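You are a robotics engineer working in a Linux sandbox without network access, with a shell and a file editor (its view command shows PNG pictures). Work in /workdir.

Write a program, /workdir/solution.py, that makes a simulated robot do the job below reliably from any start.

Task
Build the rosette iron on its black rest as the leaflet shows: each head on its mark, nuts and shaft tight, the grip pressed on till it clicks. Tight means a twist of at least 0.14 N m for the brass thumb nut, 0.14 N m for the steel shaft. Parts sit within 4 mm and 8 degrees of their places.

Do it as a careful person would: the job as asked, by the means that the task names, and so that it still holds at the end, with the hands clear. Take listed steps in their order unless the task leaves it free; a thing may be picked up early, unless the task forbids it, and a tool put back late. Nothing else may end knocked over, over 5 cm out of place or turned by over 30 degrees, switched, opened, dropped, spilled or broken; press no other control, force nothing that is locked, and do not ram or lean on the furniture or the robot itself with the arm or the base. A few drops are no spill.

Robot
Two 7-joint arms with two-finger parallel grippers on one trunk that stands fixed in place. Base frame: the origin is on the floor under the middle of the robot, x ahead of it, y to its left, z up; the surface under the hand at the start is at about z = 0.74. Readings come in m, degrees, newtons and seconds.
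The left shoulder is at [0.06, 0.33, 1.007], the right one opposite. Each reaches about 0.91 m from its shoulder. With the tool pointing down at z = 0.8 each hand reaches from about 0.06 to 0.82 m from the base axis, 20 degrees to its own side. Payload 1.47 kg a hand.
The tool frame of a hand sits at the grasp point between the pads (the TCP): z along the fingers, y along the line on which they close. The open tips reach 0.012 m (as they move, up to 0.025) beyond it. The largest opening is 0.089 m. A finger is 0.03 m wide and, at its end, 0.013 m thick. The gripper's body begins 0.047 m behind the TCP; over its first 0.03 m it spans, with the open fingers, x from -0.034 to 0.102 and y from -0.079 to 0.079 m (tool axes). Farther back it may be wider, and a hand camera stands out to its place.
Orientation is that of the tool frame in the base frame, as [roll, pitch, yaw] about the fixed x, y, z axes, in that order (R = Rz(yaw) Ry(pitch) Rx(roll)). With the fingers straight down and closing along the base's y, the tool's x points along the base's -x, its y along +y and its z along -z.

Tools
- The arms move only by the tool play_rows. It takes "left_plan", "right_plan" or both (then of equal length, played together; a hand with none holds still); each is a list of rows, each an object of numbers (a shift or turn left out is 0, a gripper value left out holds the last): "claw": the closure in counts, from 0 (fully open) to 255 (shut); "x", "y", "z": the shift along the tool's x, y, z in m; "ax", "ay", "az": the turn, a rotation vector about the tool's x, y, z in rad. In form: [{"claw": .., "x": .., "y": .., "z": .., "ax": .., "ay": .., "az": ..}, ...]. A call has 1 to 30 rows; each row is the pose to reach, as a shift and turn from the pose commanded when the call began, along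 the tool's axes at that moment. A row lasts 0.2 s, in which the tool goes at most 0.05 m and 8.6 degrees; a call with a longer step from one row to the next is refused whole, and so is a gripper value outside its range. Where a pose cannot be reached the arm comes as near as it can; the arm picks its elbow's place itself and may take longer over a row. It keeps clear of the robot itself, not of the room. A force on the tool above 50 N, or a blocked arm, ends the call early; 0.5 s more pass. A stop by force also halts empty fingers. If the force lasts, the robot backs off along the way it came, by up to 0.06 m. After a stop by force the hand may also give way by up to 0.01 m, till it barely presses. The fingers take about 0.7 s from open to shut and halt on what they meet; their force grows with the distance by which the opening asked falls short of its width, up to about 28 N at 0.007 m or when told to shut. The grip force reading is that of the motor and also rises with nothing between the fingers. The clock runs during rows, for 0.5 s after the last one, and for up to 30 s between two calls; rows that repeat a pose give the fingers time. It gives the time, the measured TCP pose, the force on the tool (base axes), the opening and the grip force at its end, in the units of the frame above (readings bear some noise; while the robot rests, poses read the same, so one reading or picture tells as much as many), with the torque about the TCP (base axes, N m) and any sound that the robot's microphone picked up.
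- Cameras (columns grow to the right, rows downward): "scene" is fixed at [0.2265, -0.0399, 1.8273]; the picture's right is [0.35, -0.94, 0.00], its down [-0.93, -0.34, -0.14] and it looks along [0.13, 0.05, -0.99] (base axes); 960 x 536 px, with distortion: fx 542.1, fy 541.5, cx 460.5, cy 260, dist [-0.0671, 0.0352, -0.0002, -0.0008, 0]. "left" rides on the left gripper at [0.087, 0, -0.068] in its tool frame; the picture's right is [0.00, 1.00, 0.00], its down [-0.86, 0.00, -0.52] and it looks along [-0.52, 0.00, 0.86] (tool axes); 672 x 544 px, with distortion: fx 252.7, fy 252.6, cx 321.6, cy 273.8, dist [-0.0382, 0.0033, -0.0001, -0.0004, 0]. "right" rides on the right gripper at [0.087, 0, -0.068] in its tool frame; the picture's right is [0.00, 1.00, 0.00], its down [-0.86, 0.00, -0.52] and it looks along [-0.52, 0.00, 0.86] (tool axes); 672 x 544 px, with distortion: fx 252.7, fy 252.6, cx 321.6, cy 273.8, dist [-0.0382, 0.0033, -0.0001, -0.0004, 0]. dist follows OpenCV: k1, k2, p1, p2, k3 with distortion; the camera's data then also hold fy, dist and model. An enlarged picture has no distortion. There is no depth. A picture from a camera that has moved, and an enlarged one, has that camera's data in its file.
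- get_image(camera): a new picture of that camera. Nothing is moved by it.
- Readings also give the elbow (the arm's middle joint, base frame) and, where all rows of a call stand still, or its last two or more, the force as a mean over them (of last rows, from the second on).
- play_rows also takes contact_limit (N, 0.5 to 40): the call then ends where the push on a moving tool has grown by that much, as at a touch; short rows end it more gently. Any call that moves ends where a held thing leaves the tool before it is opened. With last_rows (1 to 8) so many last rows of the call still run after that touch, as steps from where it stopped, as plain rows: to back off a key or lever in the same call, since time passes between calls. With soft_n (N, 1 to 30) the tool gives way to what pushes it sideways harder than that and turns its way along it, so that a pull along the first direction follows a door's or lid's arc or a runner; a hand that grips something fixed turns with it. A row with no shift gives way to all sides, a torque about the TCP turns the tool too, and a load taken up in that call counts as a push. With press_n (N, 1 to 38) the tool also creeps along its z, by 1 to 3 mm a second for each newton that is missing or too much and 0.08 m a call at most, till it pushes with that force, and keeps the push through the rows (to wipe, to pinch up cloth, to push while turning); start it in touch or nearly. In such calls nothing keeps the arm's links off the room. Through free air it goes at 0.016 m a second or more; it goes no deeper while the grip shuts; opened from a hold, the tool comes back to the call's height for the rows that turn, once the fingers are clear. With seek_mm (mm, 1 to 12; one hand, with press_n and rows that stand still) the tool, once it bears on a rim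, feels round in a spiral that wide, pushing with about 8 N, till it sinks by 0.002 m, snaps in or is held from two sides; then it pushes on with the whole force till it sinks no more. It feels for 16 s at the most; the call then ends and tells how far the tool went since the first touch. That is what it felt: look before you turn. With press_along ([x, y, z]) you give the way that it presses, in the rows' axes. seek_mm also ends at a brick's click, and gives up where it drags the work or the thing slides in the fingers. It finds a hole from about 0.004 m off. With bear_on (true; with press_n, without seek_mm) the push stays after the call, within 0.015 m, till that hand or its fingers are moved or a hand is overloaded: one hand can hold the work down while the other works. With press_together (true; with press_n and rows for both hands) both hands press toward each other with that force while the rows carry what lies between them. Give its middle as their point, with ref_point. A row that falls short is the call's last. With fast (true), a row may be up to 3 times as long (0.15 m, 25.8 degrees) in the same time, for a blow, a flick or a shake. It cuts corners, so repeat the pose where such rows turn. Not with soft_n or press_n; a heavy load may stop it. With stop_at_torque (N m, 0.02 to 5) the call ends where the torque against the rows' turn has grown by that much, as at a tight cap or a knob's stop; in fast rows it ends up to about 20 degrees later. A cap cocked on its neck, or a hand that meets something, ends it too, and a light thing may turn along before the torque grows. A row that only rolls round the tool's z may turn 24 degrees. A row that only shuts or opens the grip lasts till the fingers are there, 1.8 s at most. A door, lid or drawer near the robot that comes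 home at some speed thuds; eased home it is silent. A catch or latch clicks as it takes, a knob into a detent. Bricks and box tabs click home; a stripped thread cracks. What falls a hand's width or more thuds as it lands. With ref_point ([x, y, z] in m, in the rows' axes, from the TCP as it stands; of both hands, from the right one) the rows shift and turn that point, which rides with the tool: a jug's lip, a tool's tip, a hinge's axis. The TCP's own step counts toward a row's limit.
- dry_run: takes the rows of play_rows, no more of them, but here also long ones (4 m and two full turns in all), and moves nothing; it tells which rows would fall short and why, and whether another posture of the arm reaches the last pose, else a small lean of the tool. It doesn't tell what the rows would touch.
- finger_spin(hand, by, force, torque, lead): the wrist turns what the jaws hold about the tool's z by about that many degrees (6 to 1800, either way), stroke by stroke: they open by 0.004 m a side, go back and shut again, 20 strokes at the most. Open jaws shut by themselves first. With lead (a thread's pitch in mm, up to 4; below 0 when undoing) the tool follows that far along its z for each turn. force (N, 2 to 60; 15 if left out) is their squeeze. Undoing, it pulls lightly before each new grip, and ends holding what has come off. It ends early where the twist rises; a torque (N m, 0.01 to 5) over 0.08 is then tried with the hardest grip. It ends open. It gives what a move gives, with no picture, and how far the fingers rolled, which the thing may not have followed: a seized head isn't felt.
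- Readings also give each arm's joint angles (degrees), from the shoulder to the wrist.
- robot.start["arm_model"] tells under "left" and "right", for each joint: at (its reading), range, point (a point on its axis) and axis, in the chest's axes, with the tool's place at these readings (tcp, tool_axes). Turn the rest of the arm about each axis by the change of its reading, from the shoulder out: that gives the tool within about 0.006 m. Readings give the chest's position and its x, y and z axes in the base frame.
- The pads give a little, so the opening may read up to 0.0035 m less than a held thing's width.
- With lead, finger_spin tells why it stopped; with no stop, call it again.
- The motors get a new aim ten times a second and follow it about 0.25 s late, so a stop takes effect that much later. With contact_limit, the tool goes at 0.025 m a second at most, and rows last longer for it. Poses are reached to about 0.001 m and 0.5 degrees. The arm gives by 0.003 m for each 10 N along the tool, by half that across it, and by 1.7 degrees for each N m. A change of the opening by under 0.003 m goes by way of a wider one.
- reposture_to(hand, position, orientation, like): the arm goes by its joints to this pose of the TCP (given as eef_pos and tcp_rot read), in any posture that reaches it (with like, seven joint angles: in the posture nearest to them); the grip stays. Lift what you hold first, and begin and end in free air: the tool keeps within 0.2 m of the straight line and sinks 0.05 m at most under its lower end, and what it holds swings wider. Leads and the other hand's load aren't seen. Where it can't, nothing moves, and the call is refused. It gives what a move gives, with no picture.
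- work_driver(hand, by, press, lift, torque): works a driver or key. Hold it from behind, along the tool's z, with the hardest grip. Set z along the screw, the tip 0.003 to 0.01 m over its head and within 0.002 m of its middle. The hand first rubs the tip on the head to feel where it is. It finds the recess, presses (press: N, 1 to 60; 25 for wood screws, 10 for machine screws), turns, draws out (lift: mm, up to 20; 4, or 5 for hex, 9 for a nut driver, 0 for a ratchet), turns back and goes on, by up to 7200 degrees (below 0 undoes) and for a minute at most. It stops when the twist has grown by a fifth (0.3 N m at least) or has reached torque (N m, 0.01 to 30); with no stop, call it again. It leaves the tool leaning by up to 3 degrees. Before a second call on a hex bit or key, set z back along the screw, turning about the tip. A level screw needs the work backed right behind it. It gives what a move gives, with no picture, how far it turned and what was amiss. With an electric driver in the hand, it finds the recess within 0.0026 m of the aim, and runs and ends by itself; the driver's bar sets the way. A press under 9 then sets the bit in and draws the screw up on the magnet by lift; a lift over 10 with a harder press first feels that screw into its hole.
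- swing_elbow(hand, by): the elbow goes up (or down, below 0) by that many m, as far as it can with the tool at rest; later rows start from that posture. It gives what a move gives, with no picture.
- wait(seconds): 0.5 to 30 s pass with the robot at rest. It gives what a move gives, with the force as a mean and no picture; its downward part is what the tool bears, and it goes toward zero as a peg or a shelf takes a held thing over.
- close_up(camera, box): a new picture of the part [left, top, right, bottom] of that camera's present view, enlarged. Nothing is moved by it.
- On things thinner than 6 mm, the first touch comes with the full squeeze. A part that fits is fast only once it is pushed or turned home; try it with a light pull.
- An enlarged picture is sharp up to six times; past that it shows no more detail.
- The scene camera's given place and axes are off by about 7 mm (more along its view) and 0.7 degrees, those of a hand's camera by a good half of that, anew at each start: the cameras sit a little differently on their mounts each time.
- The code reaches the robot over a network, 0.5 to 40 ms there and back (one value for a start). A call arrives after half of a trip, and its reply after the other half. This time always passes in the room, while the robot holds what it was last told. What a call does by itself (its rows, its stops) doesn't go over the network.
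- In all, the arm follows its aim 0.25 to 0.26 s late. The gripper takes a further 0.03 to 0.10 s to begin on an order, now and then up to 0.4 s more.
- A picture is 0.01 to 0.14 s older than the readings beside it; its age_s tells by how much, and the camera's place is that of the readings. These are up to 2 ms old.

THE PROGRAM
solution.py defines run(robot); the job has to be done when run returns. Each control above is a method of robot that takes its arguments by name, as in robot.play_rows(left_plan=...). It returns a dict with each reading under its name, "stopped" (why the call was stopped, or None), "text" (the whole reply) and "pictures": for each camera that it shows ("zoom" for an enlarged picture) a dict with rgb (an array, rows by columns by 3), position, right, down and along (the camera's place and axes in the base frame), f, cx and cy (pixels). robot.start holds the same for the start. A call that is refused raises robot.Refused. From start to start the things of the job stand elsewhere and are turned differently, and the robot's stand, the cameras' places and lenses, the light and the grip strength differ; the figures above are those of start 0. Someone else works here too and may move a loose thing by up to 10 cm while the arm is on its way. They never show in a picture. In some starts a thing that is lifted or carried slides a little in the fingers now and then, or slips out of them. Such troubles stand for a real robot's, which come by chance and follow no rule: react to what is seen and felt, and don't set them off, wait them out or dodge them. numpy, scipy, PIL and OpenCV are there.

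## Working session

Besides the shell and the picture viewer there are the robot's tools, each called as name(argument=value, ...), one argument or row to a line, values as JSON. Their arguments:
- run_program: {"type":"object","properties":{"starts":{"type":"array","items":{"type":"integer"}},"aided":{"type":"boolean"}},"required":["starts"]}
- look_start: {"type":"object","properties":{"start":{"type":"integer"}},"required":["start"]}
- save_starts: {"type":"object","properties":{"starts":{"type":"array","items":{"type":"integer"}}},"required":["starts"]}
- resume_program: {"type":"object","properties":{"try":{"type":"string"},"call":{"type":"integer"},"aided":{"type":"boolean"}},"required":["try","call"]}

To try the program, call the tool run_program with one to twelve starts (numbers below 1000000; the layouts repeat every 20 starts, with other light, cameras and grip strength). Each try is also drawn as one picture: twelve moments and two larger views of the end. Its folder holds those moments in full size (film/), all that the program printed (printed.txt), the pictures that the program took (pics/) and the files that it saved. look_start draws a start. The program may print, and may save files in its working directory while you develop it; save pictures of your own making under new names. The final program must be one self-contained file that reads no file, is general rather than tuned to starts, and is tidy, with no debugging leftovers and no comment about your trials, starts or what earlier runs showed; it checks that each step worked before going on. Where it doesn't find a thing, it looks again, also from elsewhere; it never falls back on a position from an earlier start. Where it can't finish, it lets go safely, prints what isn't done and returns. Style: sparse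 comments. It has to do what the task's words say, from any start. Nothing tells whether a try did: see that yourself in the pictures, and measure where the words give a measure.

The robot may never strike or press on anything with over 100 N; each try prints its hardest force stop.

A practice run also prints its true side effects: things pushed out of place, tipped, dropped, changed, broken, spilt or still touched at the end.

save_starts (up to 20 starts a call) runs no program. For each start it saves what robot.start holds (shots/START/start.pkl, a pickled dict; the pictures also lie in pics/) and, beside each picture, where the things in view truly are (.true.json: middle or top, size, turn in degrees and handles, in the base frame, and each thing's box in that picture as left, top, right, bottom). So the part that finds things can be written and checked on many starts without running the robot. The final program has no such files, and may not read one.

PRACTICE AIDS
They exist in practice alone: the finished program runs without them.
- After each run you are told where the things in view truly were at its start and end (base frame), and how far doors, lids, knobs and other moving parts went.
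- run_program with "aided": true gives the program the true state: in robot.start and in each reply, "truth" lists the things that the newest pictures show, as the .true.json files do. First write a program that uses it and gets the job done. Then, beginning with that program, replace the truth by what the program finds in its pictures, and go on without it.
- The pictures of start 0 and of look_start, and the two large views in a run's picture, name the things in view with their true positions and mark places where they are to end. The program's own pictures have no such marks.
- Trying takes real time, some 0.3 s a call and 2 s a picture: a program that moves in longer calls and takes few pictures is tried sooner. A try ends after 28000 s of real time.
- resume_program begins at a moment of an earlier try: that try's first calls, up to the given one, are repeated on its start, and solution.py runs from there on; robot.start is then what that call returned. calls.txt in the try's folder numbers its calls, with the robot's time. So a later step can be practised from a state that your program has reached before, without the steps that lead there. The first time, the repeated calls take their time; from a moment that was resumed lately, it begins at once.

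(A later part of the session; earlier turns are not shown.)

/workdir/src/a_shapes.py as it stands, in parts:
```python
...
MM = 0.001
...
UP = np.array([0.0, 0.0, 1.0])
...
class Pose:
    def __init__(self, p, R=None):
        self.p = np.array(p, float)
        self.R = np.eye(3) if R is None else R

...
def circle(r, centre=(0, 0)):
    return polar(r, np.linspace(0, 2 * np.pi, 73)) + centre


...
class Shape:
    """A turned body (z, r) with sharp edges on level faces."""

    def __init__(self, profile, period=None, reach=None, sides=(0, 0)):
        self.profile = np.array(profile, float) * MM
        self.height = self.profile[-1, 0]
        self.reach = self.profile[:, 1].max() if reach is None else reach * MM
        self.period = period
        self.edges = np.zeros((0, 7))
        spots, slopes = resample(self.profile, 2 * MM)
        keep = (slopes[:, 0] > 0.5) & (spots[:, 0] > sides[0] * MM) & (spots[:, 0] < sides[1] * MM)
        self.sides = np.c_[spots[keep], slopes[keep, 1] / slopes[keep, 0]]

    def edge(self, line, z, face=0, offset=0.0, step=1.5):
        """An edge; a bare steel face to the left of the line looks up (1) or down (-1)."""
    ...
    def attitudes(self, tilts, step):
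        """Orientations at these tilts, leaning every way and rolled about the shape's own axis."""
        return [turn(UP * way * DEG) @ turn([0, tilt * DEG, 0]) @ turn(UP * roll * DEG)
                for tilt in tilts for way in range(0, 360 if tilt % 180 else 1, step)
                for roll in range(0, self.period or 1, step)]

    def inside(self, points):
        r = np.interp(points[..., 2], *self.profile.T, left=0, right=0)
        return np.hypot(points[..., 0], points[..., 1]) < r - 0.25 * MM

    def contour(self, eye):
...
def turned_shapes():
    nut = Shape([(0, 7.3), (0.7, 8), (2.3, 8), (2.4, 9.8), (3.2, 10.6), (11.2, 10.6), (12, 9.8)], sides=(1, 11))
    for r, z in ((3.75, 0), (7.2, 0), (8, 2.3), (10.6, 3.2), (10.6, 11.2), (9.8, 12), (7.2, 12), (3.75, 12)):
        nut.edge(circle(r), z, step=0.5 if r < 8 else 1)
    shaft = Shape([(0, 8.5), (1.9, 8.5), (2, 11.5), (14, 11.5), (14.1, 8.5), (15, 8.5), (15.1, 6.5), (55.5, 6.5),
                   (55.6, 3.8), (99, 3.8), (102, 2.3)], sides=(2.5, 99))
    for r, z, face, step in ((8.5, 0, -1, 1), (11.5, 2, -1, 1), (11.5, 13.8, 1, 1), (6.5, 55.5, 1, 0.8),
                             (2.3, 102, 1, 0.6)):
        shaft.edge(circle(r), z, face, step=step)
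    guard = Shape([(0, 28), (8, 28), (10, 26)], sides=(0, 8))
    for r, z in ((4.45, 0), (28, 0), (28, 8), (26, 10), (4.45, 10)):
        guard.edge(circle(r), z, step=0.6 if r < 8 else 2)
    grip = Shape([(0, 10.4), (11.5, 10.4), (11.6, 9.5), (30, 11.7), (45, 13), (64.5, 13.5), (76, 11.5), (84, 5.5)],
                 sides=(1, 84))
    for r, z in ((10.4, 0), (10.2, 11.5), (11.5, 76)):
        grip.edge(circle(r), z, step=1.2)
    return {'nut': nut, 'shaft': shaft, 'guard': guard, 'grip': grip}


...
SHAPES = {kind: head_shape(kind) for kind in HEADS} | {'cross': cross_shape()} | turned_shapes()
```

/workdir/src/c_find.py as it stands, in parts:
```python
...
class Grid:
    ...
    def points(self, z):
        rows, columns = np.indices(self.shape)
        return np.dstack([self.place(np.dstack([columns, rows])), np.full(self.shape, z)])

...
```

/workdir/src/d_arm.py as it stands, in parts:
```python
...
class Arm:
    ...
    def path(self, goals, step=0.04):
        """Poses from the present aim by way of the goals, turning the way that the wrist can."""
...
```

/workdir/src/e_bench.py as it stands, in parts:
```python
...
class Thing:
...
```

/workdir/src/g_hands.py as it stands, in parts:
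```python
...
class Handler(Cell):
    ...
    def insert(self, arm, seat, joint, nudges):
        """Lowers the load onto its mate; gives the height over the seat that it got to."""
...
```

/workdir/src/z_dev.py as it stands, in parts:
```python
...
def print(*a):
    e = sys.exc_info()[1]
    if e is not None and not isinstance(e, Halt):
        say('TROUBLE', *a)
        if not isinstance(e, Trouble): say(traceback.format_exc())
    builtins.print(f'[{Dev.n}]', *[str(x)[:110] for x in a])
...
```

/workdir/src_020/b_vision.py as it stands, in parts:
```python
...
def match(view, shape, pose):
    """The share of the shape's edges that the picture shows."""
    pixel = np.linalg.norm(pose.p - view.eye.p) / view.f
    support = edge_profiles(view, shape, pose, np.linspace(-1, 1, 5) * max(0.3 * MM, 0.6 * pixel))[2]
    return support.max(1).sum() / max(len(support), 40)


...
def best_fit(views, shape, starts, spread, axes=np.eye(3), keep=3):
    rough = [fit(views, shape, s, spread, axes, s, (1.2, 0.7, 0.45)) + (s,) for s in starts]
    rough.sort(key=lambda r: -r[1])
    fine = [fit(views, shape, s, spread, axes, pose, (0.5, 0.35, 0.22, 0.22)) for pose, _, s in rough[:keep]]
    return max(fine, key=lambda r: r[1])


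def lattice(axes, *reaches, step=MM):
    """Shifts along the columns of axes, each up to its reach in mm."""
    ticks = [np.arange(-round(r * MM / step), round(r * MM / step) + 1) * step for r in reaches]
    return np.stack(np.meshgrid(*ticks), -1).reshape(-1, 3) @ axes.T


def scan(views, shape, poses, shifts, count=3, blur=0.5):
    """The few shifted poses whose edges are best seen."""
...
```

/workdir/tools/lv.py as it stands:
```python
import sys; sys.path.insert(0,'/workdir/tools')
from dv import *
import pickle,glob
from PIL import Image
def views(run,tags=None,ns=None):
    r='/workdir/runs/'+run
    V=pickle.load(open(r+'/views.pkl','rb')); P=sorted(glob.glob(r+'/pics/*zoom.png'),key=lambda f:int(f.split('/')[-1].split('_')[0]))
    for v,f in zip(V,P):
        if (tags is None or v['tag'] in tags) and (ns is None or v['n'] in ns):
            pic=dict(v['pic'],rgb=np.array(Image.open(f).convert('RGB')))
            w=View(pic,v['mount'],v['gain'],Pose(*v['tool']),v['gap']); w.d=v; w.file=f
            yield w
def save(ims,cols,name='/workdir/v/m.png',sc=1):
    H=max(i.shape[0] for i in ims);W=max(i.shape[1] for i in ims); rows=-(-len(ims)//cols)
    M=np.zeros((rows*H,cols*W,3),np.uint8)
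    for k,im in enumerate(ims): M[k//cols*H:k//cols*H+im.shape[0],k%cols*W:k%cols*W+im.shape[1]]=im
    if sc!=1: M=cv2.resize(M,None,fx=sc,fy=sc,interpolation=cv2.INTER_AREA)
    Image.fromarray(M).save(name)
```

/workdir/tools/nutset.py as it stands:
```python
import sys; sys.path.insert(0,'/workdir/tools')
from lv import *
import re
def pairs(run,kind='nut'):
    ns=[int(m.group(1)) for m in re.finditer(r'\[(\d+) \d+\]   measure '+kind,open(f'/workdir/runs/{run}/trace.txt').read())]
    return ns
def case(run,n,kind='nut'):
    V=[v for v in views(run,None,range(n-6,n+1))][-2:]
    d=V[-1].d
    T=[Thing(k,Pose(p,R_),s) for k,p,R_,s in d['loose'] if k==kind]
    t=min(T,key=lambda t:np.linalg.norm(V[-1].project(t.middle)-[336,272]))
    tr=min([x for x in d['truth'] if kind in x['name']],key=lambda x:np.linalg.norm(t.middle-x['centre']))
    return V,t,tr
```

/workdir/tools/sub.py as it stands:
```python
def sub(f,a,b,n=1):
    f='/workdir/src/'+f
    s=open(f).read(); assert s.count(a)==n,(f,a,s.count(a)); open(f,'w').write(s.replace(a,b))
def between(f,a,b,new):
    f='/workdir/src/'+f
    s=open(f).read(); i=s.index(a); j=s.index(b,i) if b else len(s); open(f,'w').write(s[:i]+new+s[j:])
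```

View /workdir/v/m.png

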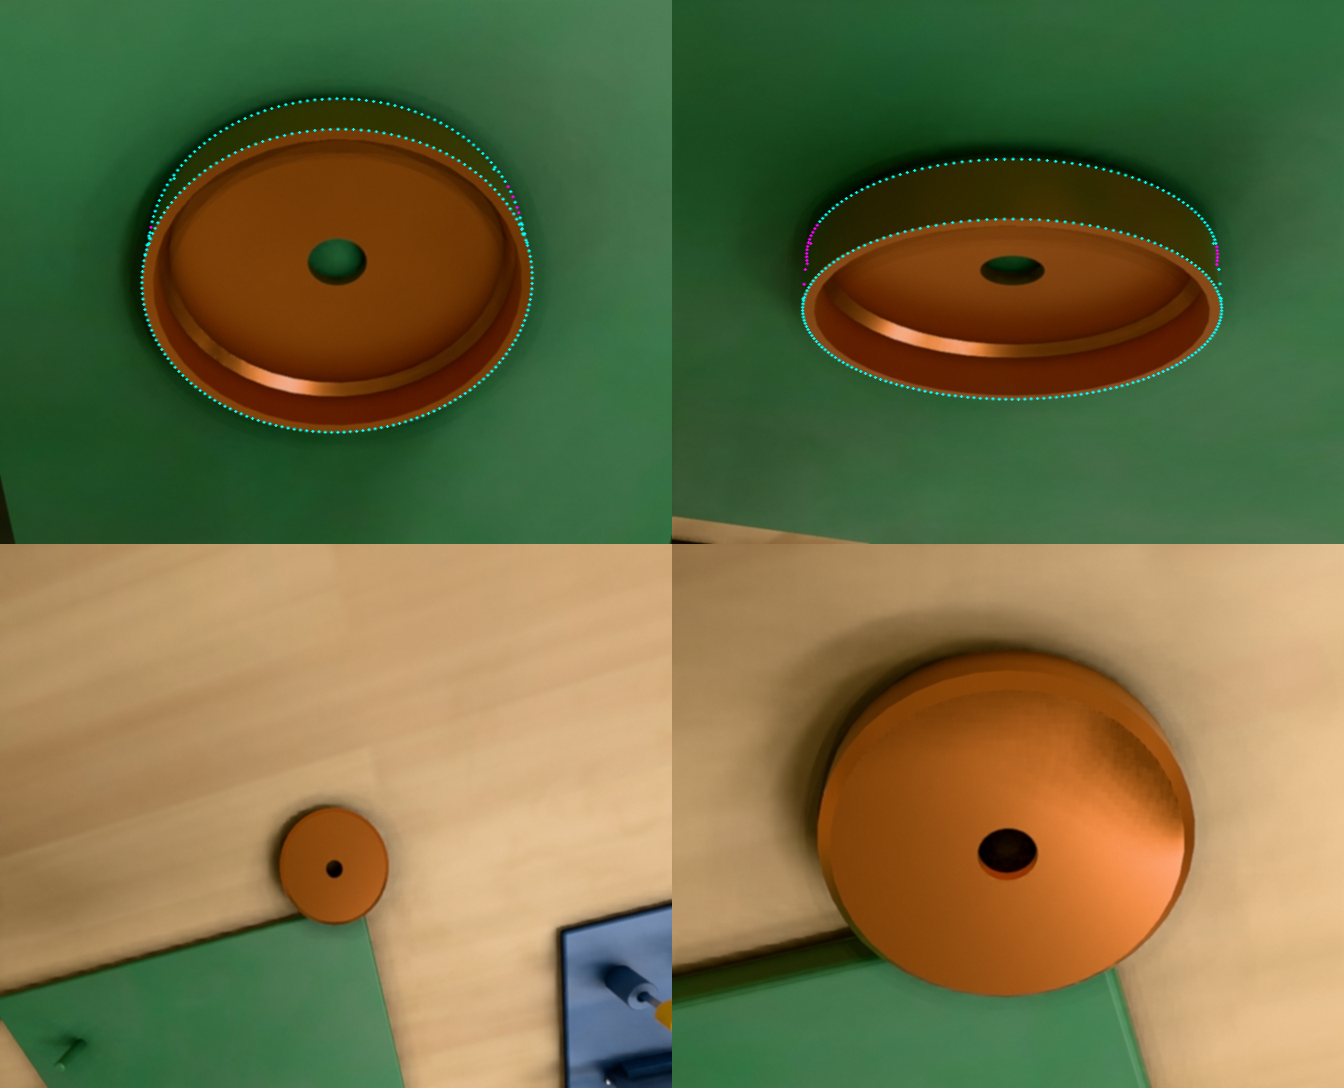

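```bash
cd /workdir && cat > /tmp/e.py <<'E'
import sys; sys.path.insert(0,'/workdir/tools')
from sub import *
sub('a_shapes.py',"""    guard = Shape([(0, 28), (8, 28), (10, 26)], sides=(0, 8))
    for r, z in ((4.45, 0), (28, 0), (28, 8), (26, 10), (4.45, 10)):
        guard.edge(circle(r), z, step=0.6 if r < 8 else 2)
""","""    guard = Shape([(0, 28), (8, 28), (10, 26)], sides=(0, 8), hollow=(8.2, 26.6))
    for r, z, face in ((4.45, 8, -1), (26.4, 0, -1), (28, 0, 0), (28, 8, 0), (26, 10, 0), (4.45, 10, 0)):
        guard.edge(circle(r), z, face, step=0.6 if r < 8 else 2)
""")
sub('a_shapes.py',"""    def __init__(self, profile, period=None, reach=None, sides=(0, 0)):
        self.profile = np.array(profile, float) * MM
""","""    def __init__(self, profile, period=None, reach=None, sides=(0, 0), hollow=(0, 0)):
        self.profile, self.hollow = np.array(profile, float) * MM, np.array(hollow) * MM
""")
sub('a_shapes.py',"""        r = np.interp(points[..., 2], *self.profile.T, left=0, right=0)
        return np.hypot(points[..., 0], points[..., 1]) < r - 0.25 * MM
""","""        z, r = points[..., 2], np.hypot(points[..., 0], points[..., 1])
        solid = r < np.interp(z, *self.profile.T, left=0, right=0) - 0.25 * MM
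        return solid & ((z > self.hollow[0]) | (r >= self.hollow[1]))
""")
E
python3 /tmp/e.py; cat > /tmp/a.py <<'E'
import sys; sys.path.insert(0,'/workdir/tools')
from nutset import *
shape=SHAPES['guard']
for run in ('022_start77','022_start71','022_start72','022_start75','022_start76'):
  for n in pairs(run,'guard')[:20:2 if '77' in run else 1]:
    V,t,tr=case(run,n,'guard')
    out=[]
    for R in shape.attitudes((0,180),360):
        g=Pose(t.middle,R)*Pose(-UP*shape.height/2)
        starts=[g]+scan(V,shape,[g],lattice(np.eye(3),7.5,7.5,7.5,step=1.5*MM),2,0.7)
        pose,score=best_fit(V,shape,starts,(4,4,4,8,8,8),keep=2)
        out.append(f'{pose.tilt:.0f} {score:.2f} ({match(V[0],shape,pose):.2f} {match(V[1],shape,pose):.2f}) {np.round((Thing("guard",pose).middle-tr["centre"])*1e3,1)}')
    print(run[-2:],n,tr['tilt'],' | '.join(out))
E
timeout 400 python3 /tmp/a.py
```

```text
77 456 9 9 0.54 (0.52 0.55) [-0.6  0.5 -0.1] | 163 0.39 (0.54 0.33) [-1.1  0.6 -2.6]
77 500 180 0 0.50 (0.56 0.48) [-0.7  0.8  2.7] | 180 0.65 (0.66 0.65) [-0.5  0.9  0.4]
77 529 180 0 0.51 (0.61 0.46) [-1.1 -0.3  3.2] | 180 0.68 (0.73 0.66) [-1.2 -0.1  0.8]
77 564 180 0 0.52 (0.61 0.47) [-0.4  0.5  3.1] | 180 0.68 (0.72 0.66) [-0.5  0.7  0.8]
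77 603 180 0 0.51 (0.59 0.47) [-1.1 -0.1  3.1] | 180 0.67 (0.71 0.66) [-1.2  0.   0.8]
77 637 180 0 0.50 (0.57 0.47) [-1.3  0.2  3.3] | 180 0.66 (0.69 0.65) [-1.2  0.4  1. ]
77 673 180 0 0.41 (0.51 0.36) [-0.5 -0.4  3. ] | 180 0.53 (0.57 0.51) [-0.4 -0.2  0.8]
77 738 180 2 0.42 (0.57 0.35) [-1.1 -0.1  2.4] | 179 0.54 (0.59 0.52) [-0.9 -0.1  1.4]
77 761 180 10 0.41 (0.52 0.36) [-0.7  0.2  0.8] | 180 0.57 (0.57 0.57) [-0.6  0.1  0.6]
77 773 180 2 0.36 (0.46 0.31) [-0.3  0.6 -6.3] | 179 0.54 (0.55 0.54) [-0.7 -0.3  1.4]
71 565 0 0 0.50 (0.54 0.49) [ 0.5 -0.3 -0.3] | 166 0.36 (0.51 0.29) [ 0.3  0.6 -2.8]
71 584 0 0 0.59 (0.63 0.57) [ 0.7 -0.1  0.1] | 169 0.39 (0.60 0.30) [-0.2  0.3 -4.1]
71 604 0 0 0.68 (0.70 0.68) [ 0.3 -0.4 -0.5] | 178 0.44 (0.62 0.36) [-0.  -0.4 -2.1]
72 494 0 1 0.64 (0.66 0.62) [ 0.3 -1.  -0.5] | 166 0.41 (0.66 0.30) [-0.7 -1.6 -4.8]
75 401 0 0 0.50 (0.51 0.49) [ 0.5  0.1 -0. ] | 164 0.35 (0.51 0.27) [ 0.5  0.9 -2.4]
75 415 0 0 0.55 (0.57 0.53) [-0.5 -0.2  0.3] | 169 0.37 (0.55 0.29) [-1.1  0.5 -4. ]
75 429 0 0 0.58 (0.62 0.56) [-0.5  0.2 -0.3] | 167 0.38 (0.61 0.28) [-1.5  0.7 -5.2]
75 443 0 0 0.59 (0.67 0.55) [ 0.3 -0.1 -0.4] | 179 0.40 (0.56 0.32) [ 0.1 -0.  -2.7]
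75 457 0 1 0.57 (0.66 0.52) [-0.3 -0.2 -0.5] | 166 0.41 (0.65 0.29) [-1.3  0.1 -4.5]
75 471 0 0 0.62 (0.65 0.61) [ 0.4 -0.2 -0.2] | 167 0.39 (0.65 0.27) [-0.8 -0.2 -5. ]
76 439 0 1 0.59 (0.56 0.60) [-0.1 -0.9 -0. ] | 168 0.39 (0.53 0.34) [-0.6 -0.  -3.3]
76 453 0 1 0.63 (0.63 0.63) [-0.  -0.8 -0. ] | 169 0.42 (0.60 0.35) [-0.8 -0.2 -4.2]
76 471 0 6 0.50 (0.63 0.44) [-0.6 -0.7 -2. ] | 166 0.43 (0.65 0.32) [-1.3 -0.5 -5. ]
76 485 0 7 0.49 (0.64 0.43) [-0.6 -0.1 -1.9] | 166 0.41 (0.66 0.30) [-1.3 -0.2 -4.7]
76 499 0 1 0.66 (0.69 0.65) [0.  0.1 0.7] | 174 0.43 (0.62 0.33) [-0.4  0.1 -2. ]
```

```bash
cd /workdir; ls; wc -l src/*; cat tools/build.sh; cat tools/sub.py
```

```text
cal10.pkl
cal2.pkl
exp
pics
runs
shots
solution.py
src
src_014
src_020
start0
tools
v
   233 src/a_shapes.py
   174 src/b_vision.py
   249 src/c_find.py
   258 src/d_arm.py
   162 src/e_bench.py
   208 src/f_cell.py
   374 src/g_hands.py
   325 src/h_job.py
    82 src/z_dev.py
  2065 total
#!/bin/bash
# usage: build.sh [final | extra files]
cd /workdir
if [ "$1" = final ]; then cat src/[a-y]_*.py > solution.py; else cat src/[a-y]_*.py src/z_dev.py "$@" > solution.py; fi
python3 -c "
import runpy; runpy.run_path('/workdir/solution.py')" && wc -l solution.py
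def sub(f,a,b,n=1):
    f='/workdir/src/'+f
    s=open(f).read(); assert s.count(a)==n,(f,a,s.count(a)); open(f,'w').write(s.replace(a,b))
def between(f,a,b,new):
    f='/workdir/src/'+f
    s=open(f).read(); i=s.index(a); j=s.index(b,i) if b else len(s); open(f,'w').write(s[:i]+new+s[j:])
```

```bash
cd /workdir; cat src/d_arm.py src/e_bench.py
```

```text
# ---------------------------------------------------------------- the arms

GIVE = 0.3 * MM  # along the tool, for each newton

# a point on a screw in the base frame and in the tool's, the screw's axis in the tool's, the opening between strokes,
# and the wrist's range
Stance = namedtuple('Stance', 'centre pivot axis opening low high')


def split_turn(R):
    """A tool's orientation as its yaw and its lean away from straight down (a level rotation vector)."""
    axis = np.cross(-UP, R[:, 2])
    lean = unit(axis) * np.arctan2(np.linalg.norm(axis), -R[2, 2])
    return Pose([0, 0, 0], turn(-lean) @ R).yaw, lean


def join_turn(yaw, lean):
    return turn(lean) @ pointing_down(UP, yaw).R


def as_row(step):
    return dict(zip(('x', 'y', 'z', 'ax', 'ay', 'az'), step.tolist()))


def claw_for(gap):
    return int(np.clip(round((1 - gap / 0.0888) * 255), 0, 255))


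class Arm:
    def __init__(self, robot, hand):
        self.robot, self.hand, self.side = robot, hand, 1 if hand == 'left' else -1
        self.reply = robot.start
        self.model = robot.start['arm_model'][hand]
        self.chest = Pose(robot.start['chest position'], np.array(robot.start['chest axes']).T)
        self.shoulder = self.chest.out(self.model['point'][0])
        self.lens = robot.start['pictures'][hand]
        self.camera = self.pose.inverse() * camera_pose(self.lens)
        self.mount, self.gain = np.zeros(6), wood_balance(self.lens['rgb'])
        self.aim, self.samples = self.pose, 1
        self.wall, self.jaws = np.inf, np.zeros(3)
        self.load = self.rest = self.home = None
        self.trail, self.clicked = [], False

    def reading(self, name):
        return self.reply[f'{self.hand}_{name}']

    @property
    def pose(self):
        return Pose(self.reading('eef_pos'), Rotation.from_euler('xyz', self.reading('tcp_rot'), degrees=True).as_matrix())

    @property
    def gap(self):
        return self.reading('finger_gap')

    def bearing(self, p):
        return np.arctan2(p[1] - self.shoulder[1], p[0] - self.shoulder[0]) / DEG

    def twist(self, pose):
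        """How far the wrist is wound from its middle at this pose."""
        return wrap(split_turn(pose.R)[0] - self.bearing(pose.p))

    def forward(self, angles):
        """The tool's pose, and each joint's axis and place."""
        pose, axes, points = self.chest, [], []
        turns = turn(unit(np.array(self.model['axis'])) * (np.subtract(angles, self.model['at']) * DEG)[:, None])
        for axis, point, R in zip(self.model['axis'], self.model['point'], turns):
            axes.append(pose.R @ axis)
            points.append(pose.out(point))
            pose = pose * Pose(point - R @ point, R)
        return pose * Pose(self.model['tcp'], np.array(self.model['tool_axes']).T), np.array(axes), np.array(points)

    def solve(self, angles, goal, free=1):
        """The nearest joint angles that reach goal, or None."""
        for _ in range(25):
            pose, axes, points = self.forward(angles)
            error = np.r_[goal.p - pose.p, turn_of(goal.R @ pose.R.T)]
            if np.linalg.norm(error) < 2 * MM:
                return angles
            slopes = np.c_[np.cross(axes, pose.p - points), axes].T * free
            step = slopes.T @ np.linalg.solve(slopes @ slopes.T + 1e-4 * np.eye(6), error) / DEG
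            angles = angles + step / max(1, np.abs(step).max() / 20)
        return None

    def strain(self, angles, margin):
        """Above 0 where a joint is near its end, the elbow or wrist nearly straight, or the elbow near the wall."""
        if angles is None:
            return np.inf
        low, high = np.array(self.model['range'], float).T
        low[3:6], high[4] = (22, -115, 6), 115
        _, axes, points = self.forward(angles)
        elbow = points[3, 1] + 0.125 * abs(axes[3, 1])
        return max((low - angles).max(), (angles - high).max(), (elbow - self.wall + 0.02) / (3 * MM)) + margin

    def posture(self, goal):
        """Easy joint angles that reach goal, or None."""
        for swing in (0, 25, -25, 50, -50):
            angles = np.array([-self.side * self.bearing(goal.p), 15, swing, 100, 0, 65, self.side * self.twist(goal)])
            angles = self.solve(angles, goal, [1, 1, 0, 1, 1, 1, 1])
            if self.strain(angles, 5) < 0:
                return angles
        return None

    def follows(self, poses):
        """Whether the arm gets along these poses from its present posture."""
        angles = np.array(self.reading('joint angles'))
        allowed = max(self.strain(angles, 2) + 0.5, 0)
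        for pose in poses:
            angles = self.solve(angles, pose)
            if self.strain(angles, 2) > allowed:
                return False
        return self.strain(angles, 3) < 0 and abs(angles[2]) < 75

    def spare_reach(self, tool):
        """How much farther the arm could stretch at this pose."""
        along = tool.R[:, 2]
        outward = unit(np.cross(np.cross(tool.p - self.shoulder, UP), along))
        return 0.642 - np.linalg.norm(tool.p - 0.247 * along - 0.076 * outward - self.shoulder)

    def call(self, name, **arguments):
        self.reply = getattr(self.robot, name)(**arguments)
        stopped = self.reply['stopped']
        self.clicked |= 'snap' in self.reply['text']
        if self.load and (self.gap < 3 * MM or 'left the tool' in (stopped or '')):
            self.take_aim_from_readings()
            raise Trouble(f'the {self.load.kind} slipped')
        return stopped

    def play(self, rows, **options):
        return self.call('play_rows', **{f'{self.hand}_plan': rows}, **options)

    def take_aim_from_readings(self):
        self.aim, self.samples = self.pose, 1

    def refine_aim(self):
        self.samples = min(self.samples + 1, 6)
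        off = self.aim.inverse() * self.pose
        self.aim = self.aim * Pose(off.p / self.samples, turn(turn_of(off.R) / self.samples))

    def row(self, pose):
        step = self.aim.inverse() * pose
        return as_row(np.r_[step.p, turn_of(step.R)])

    def path(self, goals, step=0.04):
        """Poses from the present aim by way of the goals, turning the way that the wrist can."""
        poses = []
        for a, b in zip([self.aim, *goals], goals):
            (_, lean_a), (_, lean_b) = split_turn(a.R), split_turn(b.R)
            yaw_a, yaw_b = (self.bearing(pose.p) + self.twist(pose) for pose in (a, b))

            def at(s):
                return Pose(a.p + s * (b.p - a.p), join_turn(yaw_a + s * (yaw_b - yaw_a), lean_a + s * (lean_b - lean_a)))

            swing = max(np.linalg.norm(turn_of(at(s + 0.01).R @ at(s).R.T)) for s in np.linspace(0, 1, 5)) * 100 / DEG
            count = int(np.ceil(max(np.linalg.norm(b.p - a.p) / step, swing / 8.2, 1e-6)))
            poses += [at(s) for s in np.arange(1, count + 1) / count]
        return poses

    @property
    def lag(self):
        return np.linalg.norm(self.pose.p - self.aim.p)

    def move(self, *goals, step=0.04, gap=None, settle=2):
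        """Through free air, by way of the goals."""
        poses = self.path(goals, step) + [goals[-1]] * settle
        for part in np.array_split(poses, -(-len(poses) // 21)):
            rows = [self.row(pose) for pose in part]
            if gap is not None:
                rows[0]['claw'] = claw_for(gap)
            stopped = self.play(rows)
            self.aim = part[-1]
            if stopped or self.lag > 0.025:
                self.take_aim_from_readings()
                raise Trouble(f'the {self.hand} arm did not get through: {stopped or "it fell short"}')
        if self.lag > (2 if settle else 6) * MM:
            self.play([self.row(self.aim)] * 3)
        if settle and self.lag > 2.5 * MM:
            self.take_aim_from_readings()
            self.move(goals[-1], goals[-1], goals[-1], step=step, settle=0)
        if self.lag > 6 * MM:
            self.take_aim_from_readings()
            raise Trouble(f'the {self.hand} arm fell short')
        if settle:
            self.refine_aim()

    def reposture(self, goal):
        angles = self.posture(goal)
        if angles is None:
            raise Trouble(f'the {self.hand} arm cannot reach {goal.p.round(2)}')
        stopped = self.call('reposture_to', hand=self.hand, position=goal.p.tolist(), like=angles.tolist(),
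                            orientation=Rotation.from_matrix(goal.R).as_euler('xyz', degrees=True).tolist())
        self.aim, self.samples = goal, 6
        if stopped:
            self.take_aim_from_readings()
            raise Trouble(f'the {self.hand} arm was stopped: {stopped}')

    def touch(self, goal, limit, step):
        """Straight toward goal till something is felt; tells whether it was."""
        start, poses = self.aim, self.path([goal], step)
        for part in np.array_split(poses, -(-len(poses) // 30)):
            stopped = self.play([self.row(pose) for pose in part], contact_limit=limit)
            self.aim = part[-1]
            if stopped:
                way = unit(goal.p - start.p)
                self.aim = Pose(start.p + way * ((self.pose.p - start.p) @ way), self.aim.R)
                if self.lag > 2 * MM:
                    self.take_aim_from_readings()
                return True
        return False

    def roll(self, stance, gap, degrees, step, push=0.0, sink=0.0, **options):
        """Centres, sets the fingers, bears down by push and turns clockwise, sinking on the way."""
        count = int(np.ceil(abs(degrees) / step))
        shift = self.aim.into(stance.centre) - stance.pivot
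        steps = [np.r_[shift, 0, 0, 0]] * 2
        steps += [np.r_[shift + stance.axis * (push + sink * share), stance.axis * degrees * DEG * share]
                  for share in np.arange(push == 0, count + 1) / count]
        rows = [as_row(step) for step in steps]
        rows[1]['claw'] = claw_for(gap)
        stopped = self.play(rows, ref_point=stance.pivot.tolist(), **options)
        self.aim = self.aim * Pose(stance.pivot + steps[-1][:3], turn(steps[-1][3:])) * Pose(-stance.pivot)
        if stopped:
            self.take_aim_from_readings()
        return stopped

    def drive(self, stance, degrees, step, push=0.0, pitch=0.0, limit=None):
        """One stroke on a screwed part, from open to open; tells whether the twist reached limit."""
        twist = self.twist(self.aim)
        start = np.clip(twist, stance.low + max(degrees, 0), stance.high + min(degrees, 0))
        if abs(start - twist) > 1 and self.roll(stance, stance.opening, twist - start, 24 if stance.axis[2] == 1 else 8):
            raise Trouble('the open hand was stopped at the screw')
        self.refine_aim()
        options = {'stop_at_torque': limit} if limit else {}
        stopped = self.roll(stance, 0, degrees, step, GIVE * push, pitch * degrees / 360, **options)
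        relief = stance.axis * (0 if stopped else -GIVE * push)
        self.play([as_row(relief), as_row(relief) | {'claw': claw_for(stance.opening)}])
        self.aim = self.aim * Pose(relief)
        if stopped and 'torque' not in stopped:
            raise Trouble(f'the turning hand was stopped: {stopped}')
        return bool(stopped)

    def grip(self, gap=0.0):
        self.play([{'claw': claw_for(gap)}])

    def look(self, points):
        """An enlarged picture that takes in these points."""
        local = (self.pose * self.camera).into(points)
        ray = local[:, :2] / np.maximum(local[:, 2:], 0.02)
        square = np.minimum((ray ** 2).sum(1, keepdims=True), 3)
        ray = ray * (1 + self.lens['dist'][0] * square + self.lens['dist'][1] * square ** 2)
        size = np.array(self.lens['rgb'].shape[1::-1])
        pixels = np.clip(ray * self.lens['f'] + [self.lens['cx'], self.lens['cy']], 0, size)
        half = size / 2 * np.clip(((np.ptp(pixels, axis=0) + 16) / size).max(), 1 / 6, 1)
        middle = np.clip((pixels.min(0) + pixels.max(0)) / 2, half, size - half)
        box = np.round(np.r_[middle - half, middle + half]).astype(int).tolist()
        picture = self.robot.close_up(camera=self.hand, box=box)['pictures']['zoom']
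        return View(picture, self.mount, self.gain, camera_pose(picture) * self.camera.inverse(), self.gap)


# ---------------------------------------------------------------- what stands on the bench

class Thing:
    def __init__(self, kind, pose, score=1.0):
        self.kind, self.pose, self.score, self.shape = kind, pose, score, SHAPES[kind]
        self.blocked, self.failures = [], []

    @property
    def middle(self):
        return self.pose.out([0, 0, self.shape.height / 2])

    @property
    def lowest(self):
        return self.pose.out(self.shape.cloud)[:, 2].min()

    def bounds(self, margin):
        cloud = self.pose.out(self.shape.cloud[::7])
        return np.vstack([cloud + margin * way for way in np.vstack([np.eye(3)[:2], -np.eye(3)[:2]])])

    def covers(self, place, margin):
        return distances(self.pose.out(self.shape.cloud[::3]), [place]).min() < margin


def hand_hull(gap, shut):
    """Points on the underside of the closing fingers, the body, camera and wrist, in the tool's axes."""
    tip, inner, outer = finger_tip(shut) / MM, shut / 2 / MM, gap / 2 / MM
    boxes = [(-15, 15, inner, outer + 9, tip), (-15, 15, inner, outer + 16, tip - 14),
             (-20, 20, inner, outer + 28, tip - 36), (-20, 20, inner, min(outer + 42, 82), tip - 48),
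             (-38, 40, 0, 82, -45), (40, 114, 0, 30, -50)]
    points = [np.c_[circle(r)[::2], np.full(37, z)] for r, z in ((70, -130), (110, -200), (110, -260))]
    for x0, x1, y0, y1, z in boxes:
        x, y = np.meshgrid(*(np.linspace(a, b, int((b - a) / 4) + 2) for a, b in ((x0, x1), (y0, y1))))
        points += [np.c_[x.ravel(), side * y.ravel(), np.full(x.size, z)] for side in (-1, 1)]
    return np.vstack(points) * MM


CLASH = 330
BODY = np.array([point for point in hand_hull(0.02, 0.02) if point[2] < -0.04])


class Bench:
    def __init__(self, rest):
        self.rest = rest
        self.low, self.high = rest.p[:2] + [-0.24, -0.55], rest.p[:2] + [0.42, 0.55]
        self.grid = Grid(self.low - 0.15, self.high + 0.15, 2 * MM)
        self.ground = {name: np.zeros(self.grid.shape, np.uint8) for name in ('wood', 'green', 'blue', 'paper')}
        self.fixed = np.full(self.grid.shape, BENCH, np.float32)
        self.loose, self.built = [], {}
        self.shunned, self.doubted, self.overturned = [], [], []

    def doubt(self, thing):
        self.loose.remove(thing)
        self.doubted.append(thing)

    def lacks(self, kind):
        return sum(thing.kind == kind for thing in self.loose + list(self.built.values())) < PARTS[kind].count

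    def note_ground(self, search):
        cells = search.grid.cell(self.grid.points(0)).astype(np.float32)
        for name, mask in self.ground.items():
            seen = search.paper if name == 'paper' else (search.tone(name, 0) > 0.5) & search.open
            mask |= cv2.remap(seen.astype(np.uint8), cells[..., 0], cells[..., 1], cv2.INTER_NEAREST)
        blue = tidy(self.ground['blue'], 3, 25)
        raised = 5.5 * tidy(self.ground['green'], 5, 9) + 9.0 * blue + 66.0 * cv2.erode(blue, disc(13))
        self.fixed = (BENCH + np.maximum(raised * MM, self.leaflet())).astype(np.float32)

    def leaflet(self):
        """Heights of the leaflet, which leans back from a straight foot behind the rest."""
        places = self.grid.points(0)[..., :2]
        paper = (self.ground['paper'] > 0) & (places[..., 0] > self.rest.p[0] + 0.1)
        paper &= np.abs(places[..., 1] - self.rest.p[1]) < 0.42
        rows = np.nonzero(paper.any(1))[0]
        if len(rows) < 40:
            return 0
        front = self.grid.place(np.c_[paper[rows].argmax(1), rows])
        best = (0, None, None)
        for angle in np.arange(-30, 30.1, 0.5):
            depth = front @ polar(1, angle * DEG)
            near = np.abs(depth[::5, None] - depth) < 3 * MM
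            inliers = near[near.sum(1).argmax()]
            best = max(best, (inliers.sum(), angle, front[inliers]), key=lambda b: b[0])
        back, along = polar(1, best[1] * DEG), polar(1, (best[1] + 90) * DEG)
        depth, span = places @ back - np.median(best[2] @ back) + 6 * MM, best[2] @ along
        within = (places @ along > span.min() - 8 * MM) & (places @ along < span.max() + 8 * MM)
        return np.clip(2.1 * depth, 0, 0.27) * within

    def on_rest(self, place, margin=0.0):
        return np.abs((place[..., :2] - self.rest.p[:2]) @ self.rest.R[:2, :2]).max(-1) < 0.08 + margin

    def level(self, place):
        """About where the surface is."""
        return BENCH + (12 if self.on_rest(place) else 4) * MM

    def lay(self, kind, pose):
        thing = Thing(kind, pose)
        return pose.raised(self.level(thing.middle) - thing.lowest)

    def heights(self, without=None):
        heights = self.fixed.copy()
        corners = self.rest.out(np.array([[1, 1, 0], [1, -1, 0], [-1, -1, 0], [-1, 1, 0]]) * 0.08)
        cv2.fillConvexPoly(heights, np.int32(np.round(self.grid.cell(corners))), BENCH + 13 * MM)
        for thing in self.loose + list(self.built.values()):
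            if thing is not without:
                cloud = thing.pose.out(thing.shape.cloud)
                cells = np.clip(np.round(self.grid.cell(cloud)).astype(int), 0, np.array(self.grid.shape[::-1]) - 1)
                np.maximum.at(heights, (cells[:, 1], cells[:, 0]), cloud[:, 2])
        return heights

    def crowding(self, hull, without=None):
        """A cost of tool poses: 0 with room all round, over CLASH where the hand would hit something."""
        heights = self.heights(without)
        heights[self.grid.points(0)[..., 1] > self.high[1] - 0.02] = 2
        grown = np.dstack([cv2.dilate(heights, disc(cells)) for cells in (3, 5, 9, 15)])
        margin = np.where(hull[:, 2] > 0.015, MM, 4 * MM)

        def cost(tool):
            points = tool.out(hull)
            hits = (self.grid.read(grown, points) > (points[:, 2] - margin)[:, None]).sum(0)
            return ((hits > 0) + 0.002 * np.minimum(hits, 200)) @ [CLASH, 30, 10, 4]
        return cost

    def headroom(self, poses, load):
        """The TCP height for going along these poses."""
        heights = np.maximum(self.heights(), BENCH + 0.092)
        wide, narrow = (cv2.dilate(heights, np.ones((cells, cells))) for cells in (71, 25))
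        needed = []
        for tool in poses:
            body = tool.out(BODY)
            drop = 0.015 + max(0.025, tool.p[2] - Thing(load.kind, tool * load.pose).lowest) if load else 0.025
            needed += [self.grid.read(wide, tool.p) + drop, (self.grid.read(narrow, body) - body[:, 2]).max() + tool.p[2]]
        return max(needed) + 0.015

    def room(self, taken):
        return cv2.distanceTransform(1 - taken.astype(np.uint8), cv2.DIST_L2, 3) * self.grid.step

    def elbow_room(self, thing):
        """How far each place is from whatever would stop this thing, and from the bench's edge."""
        ground = tidy(self.ground['wood'] | self.ground['green'] | self.on_rest(self.grid.points(0)), 3, 41)
        return self.room((self.heights(thing) > thing.lowest + 4 * MM) | (ground == 0))

    def free_spots(self, near, radius, allowed):
        """The nearest level, empty places for a thing of this radius."""
        places = self.grid.points(BENCH)
        room, open_air = (self.room(self.heights() > BENCH + height) for height in (7 * MM, 35 * MM))
        cost = np.linalg.norm(places[..., :2] - near[:2], axis=2)
        cost += 3 * np.maximum(radius + 0.05 - room, 0) + 1.5 * np.maximum(0.17 - open_air, 0)
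        wood, green = tidy(self.ground['wood'], 3, 5), tidy(self.ground['green'], 5, 3)
        size = disc(2 * (radius + 0.015) / self.grid.step)
        level = cv2.erode(wood & (1 - green), size) | cv2.erode(green, size)
        inside = ((places[..., :2] > self.low + [0.18, 0.08]) & (places[..., :2] < self.high - 0.08)).all(2)
        cost = np.where((level > 0) & (room > radius + 0.015) & inside, cost + 0.15 * green, np.inf)
        places[..., 2] += 8 * MM * green
        spots = np.zeros((0, 3))
        for k in np.argsort(cost, axis=None)[:np.isfinite(cost).sum():5]:
            place = places.reshape(-1, 3)[k]
            if distances(np.vstack([spots, *self.shunned[-4:]]), [place]).min(initial=1) > 0.06 and allowed(place):
                spots = np.vstack([spots, place])
                if len(spots) == 16:
                    break
        return spots
```

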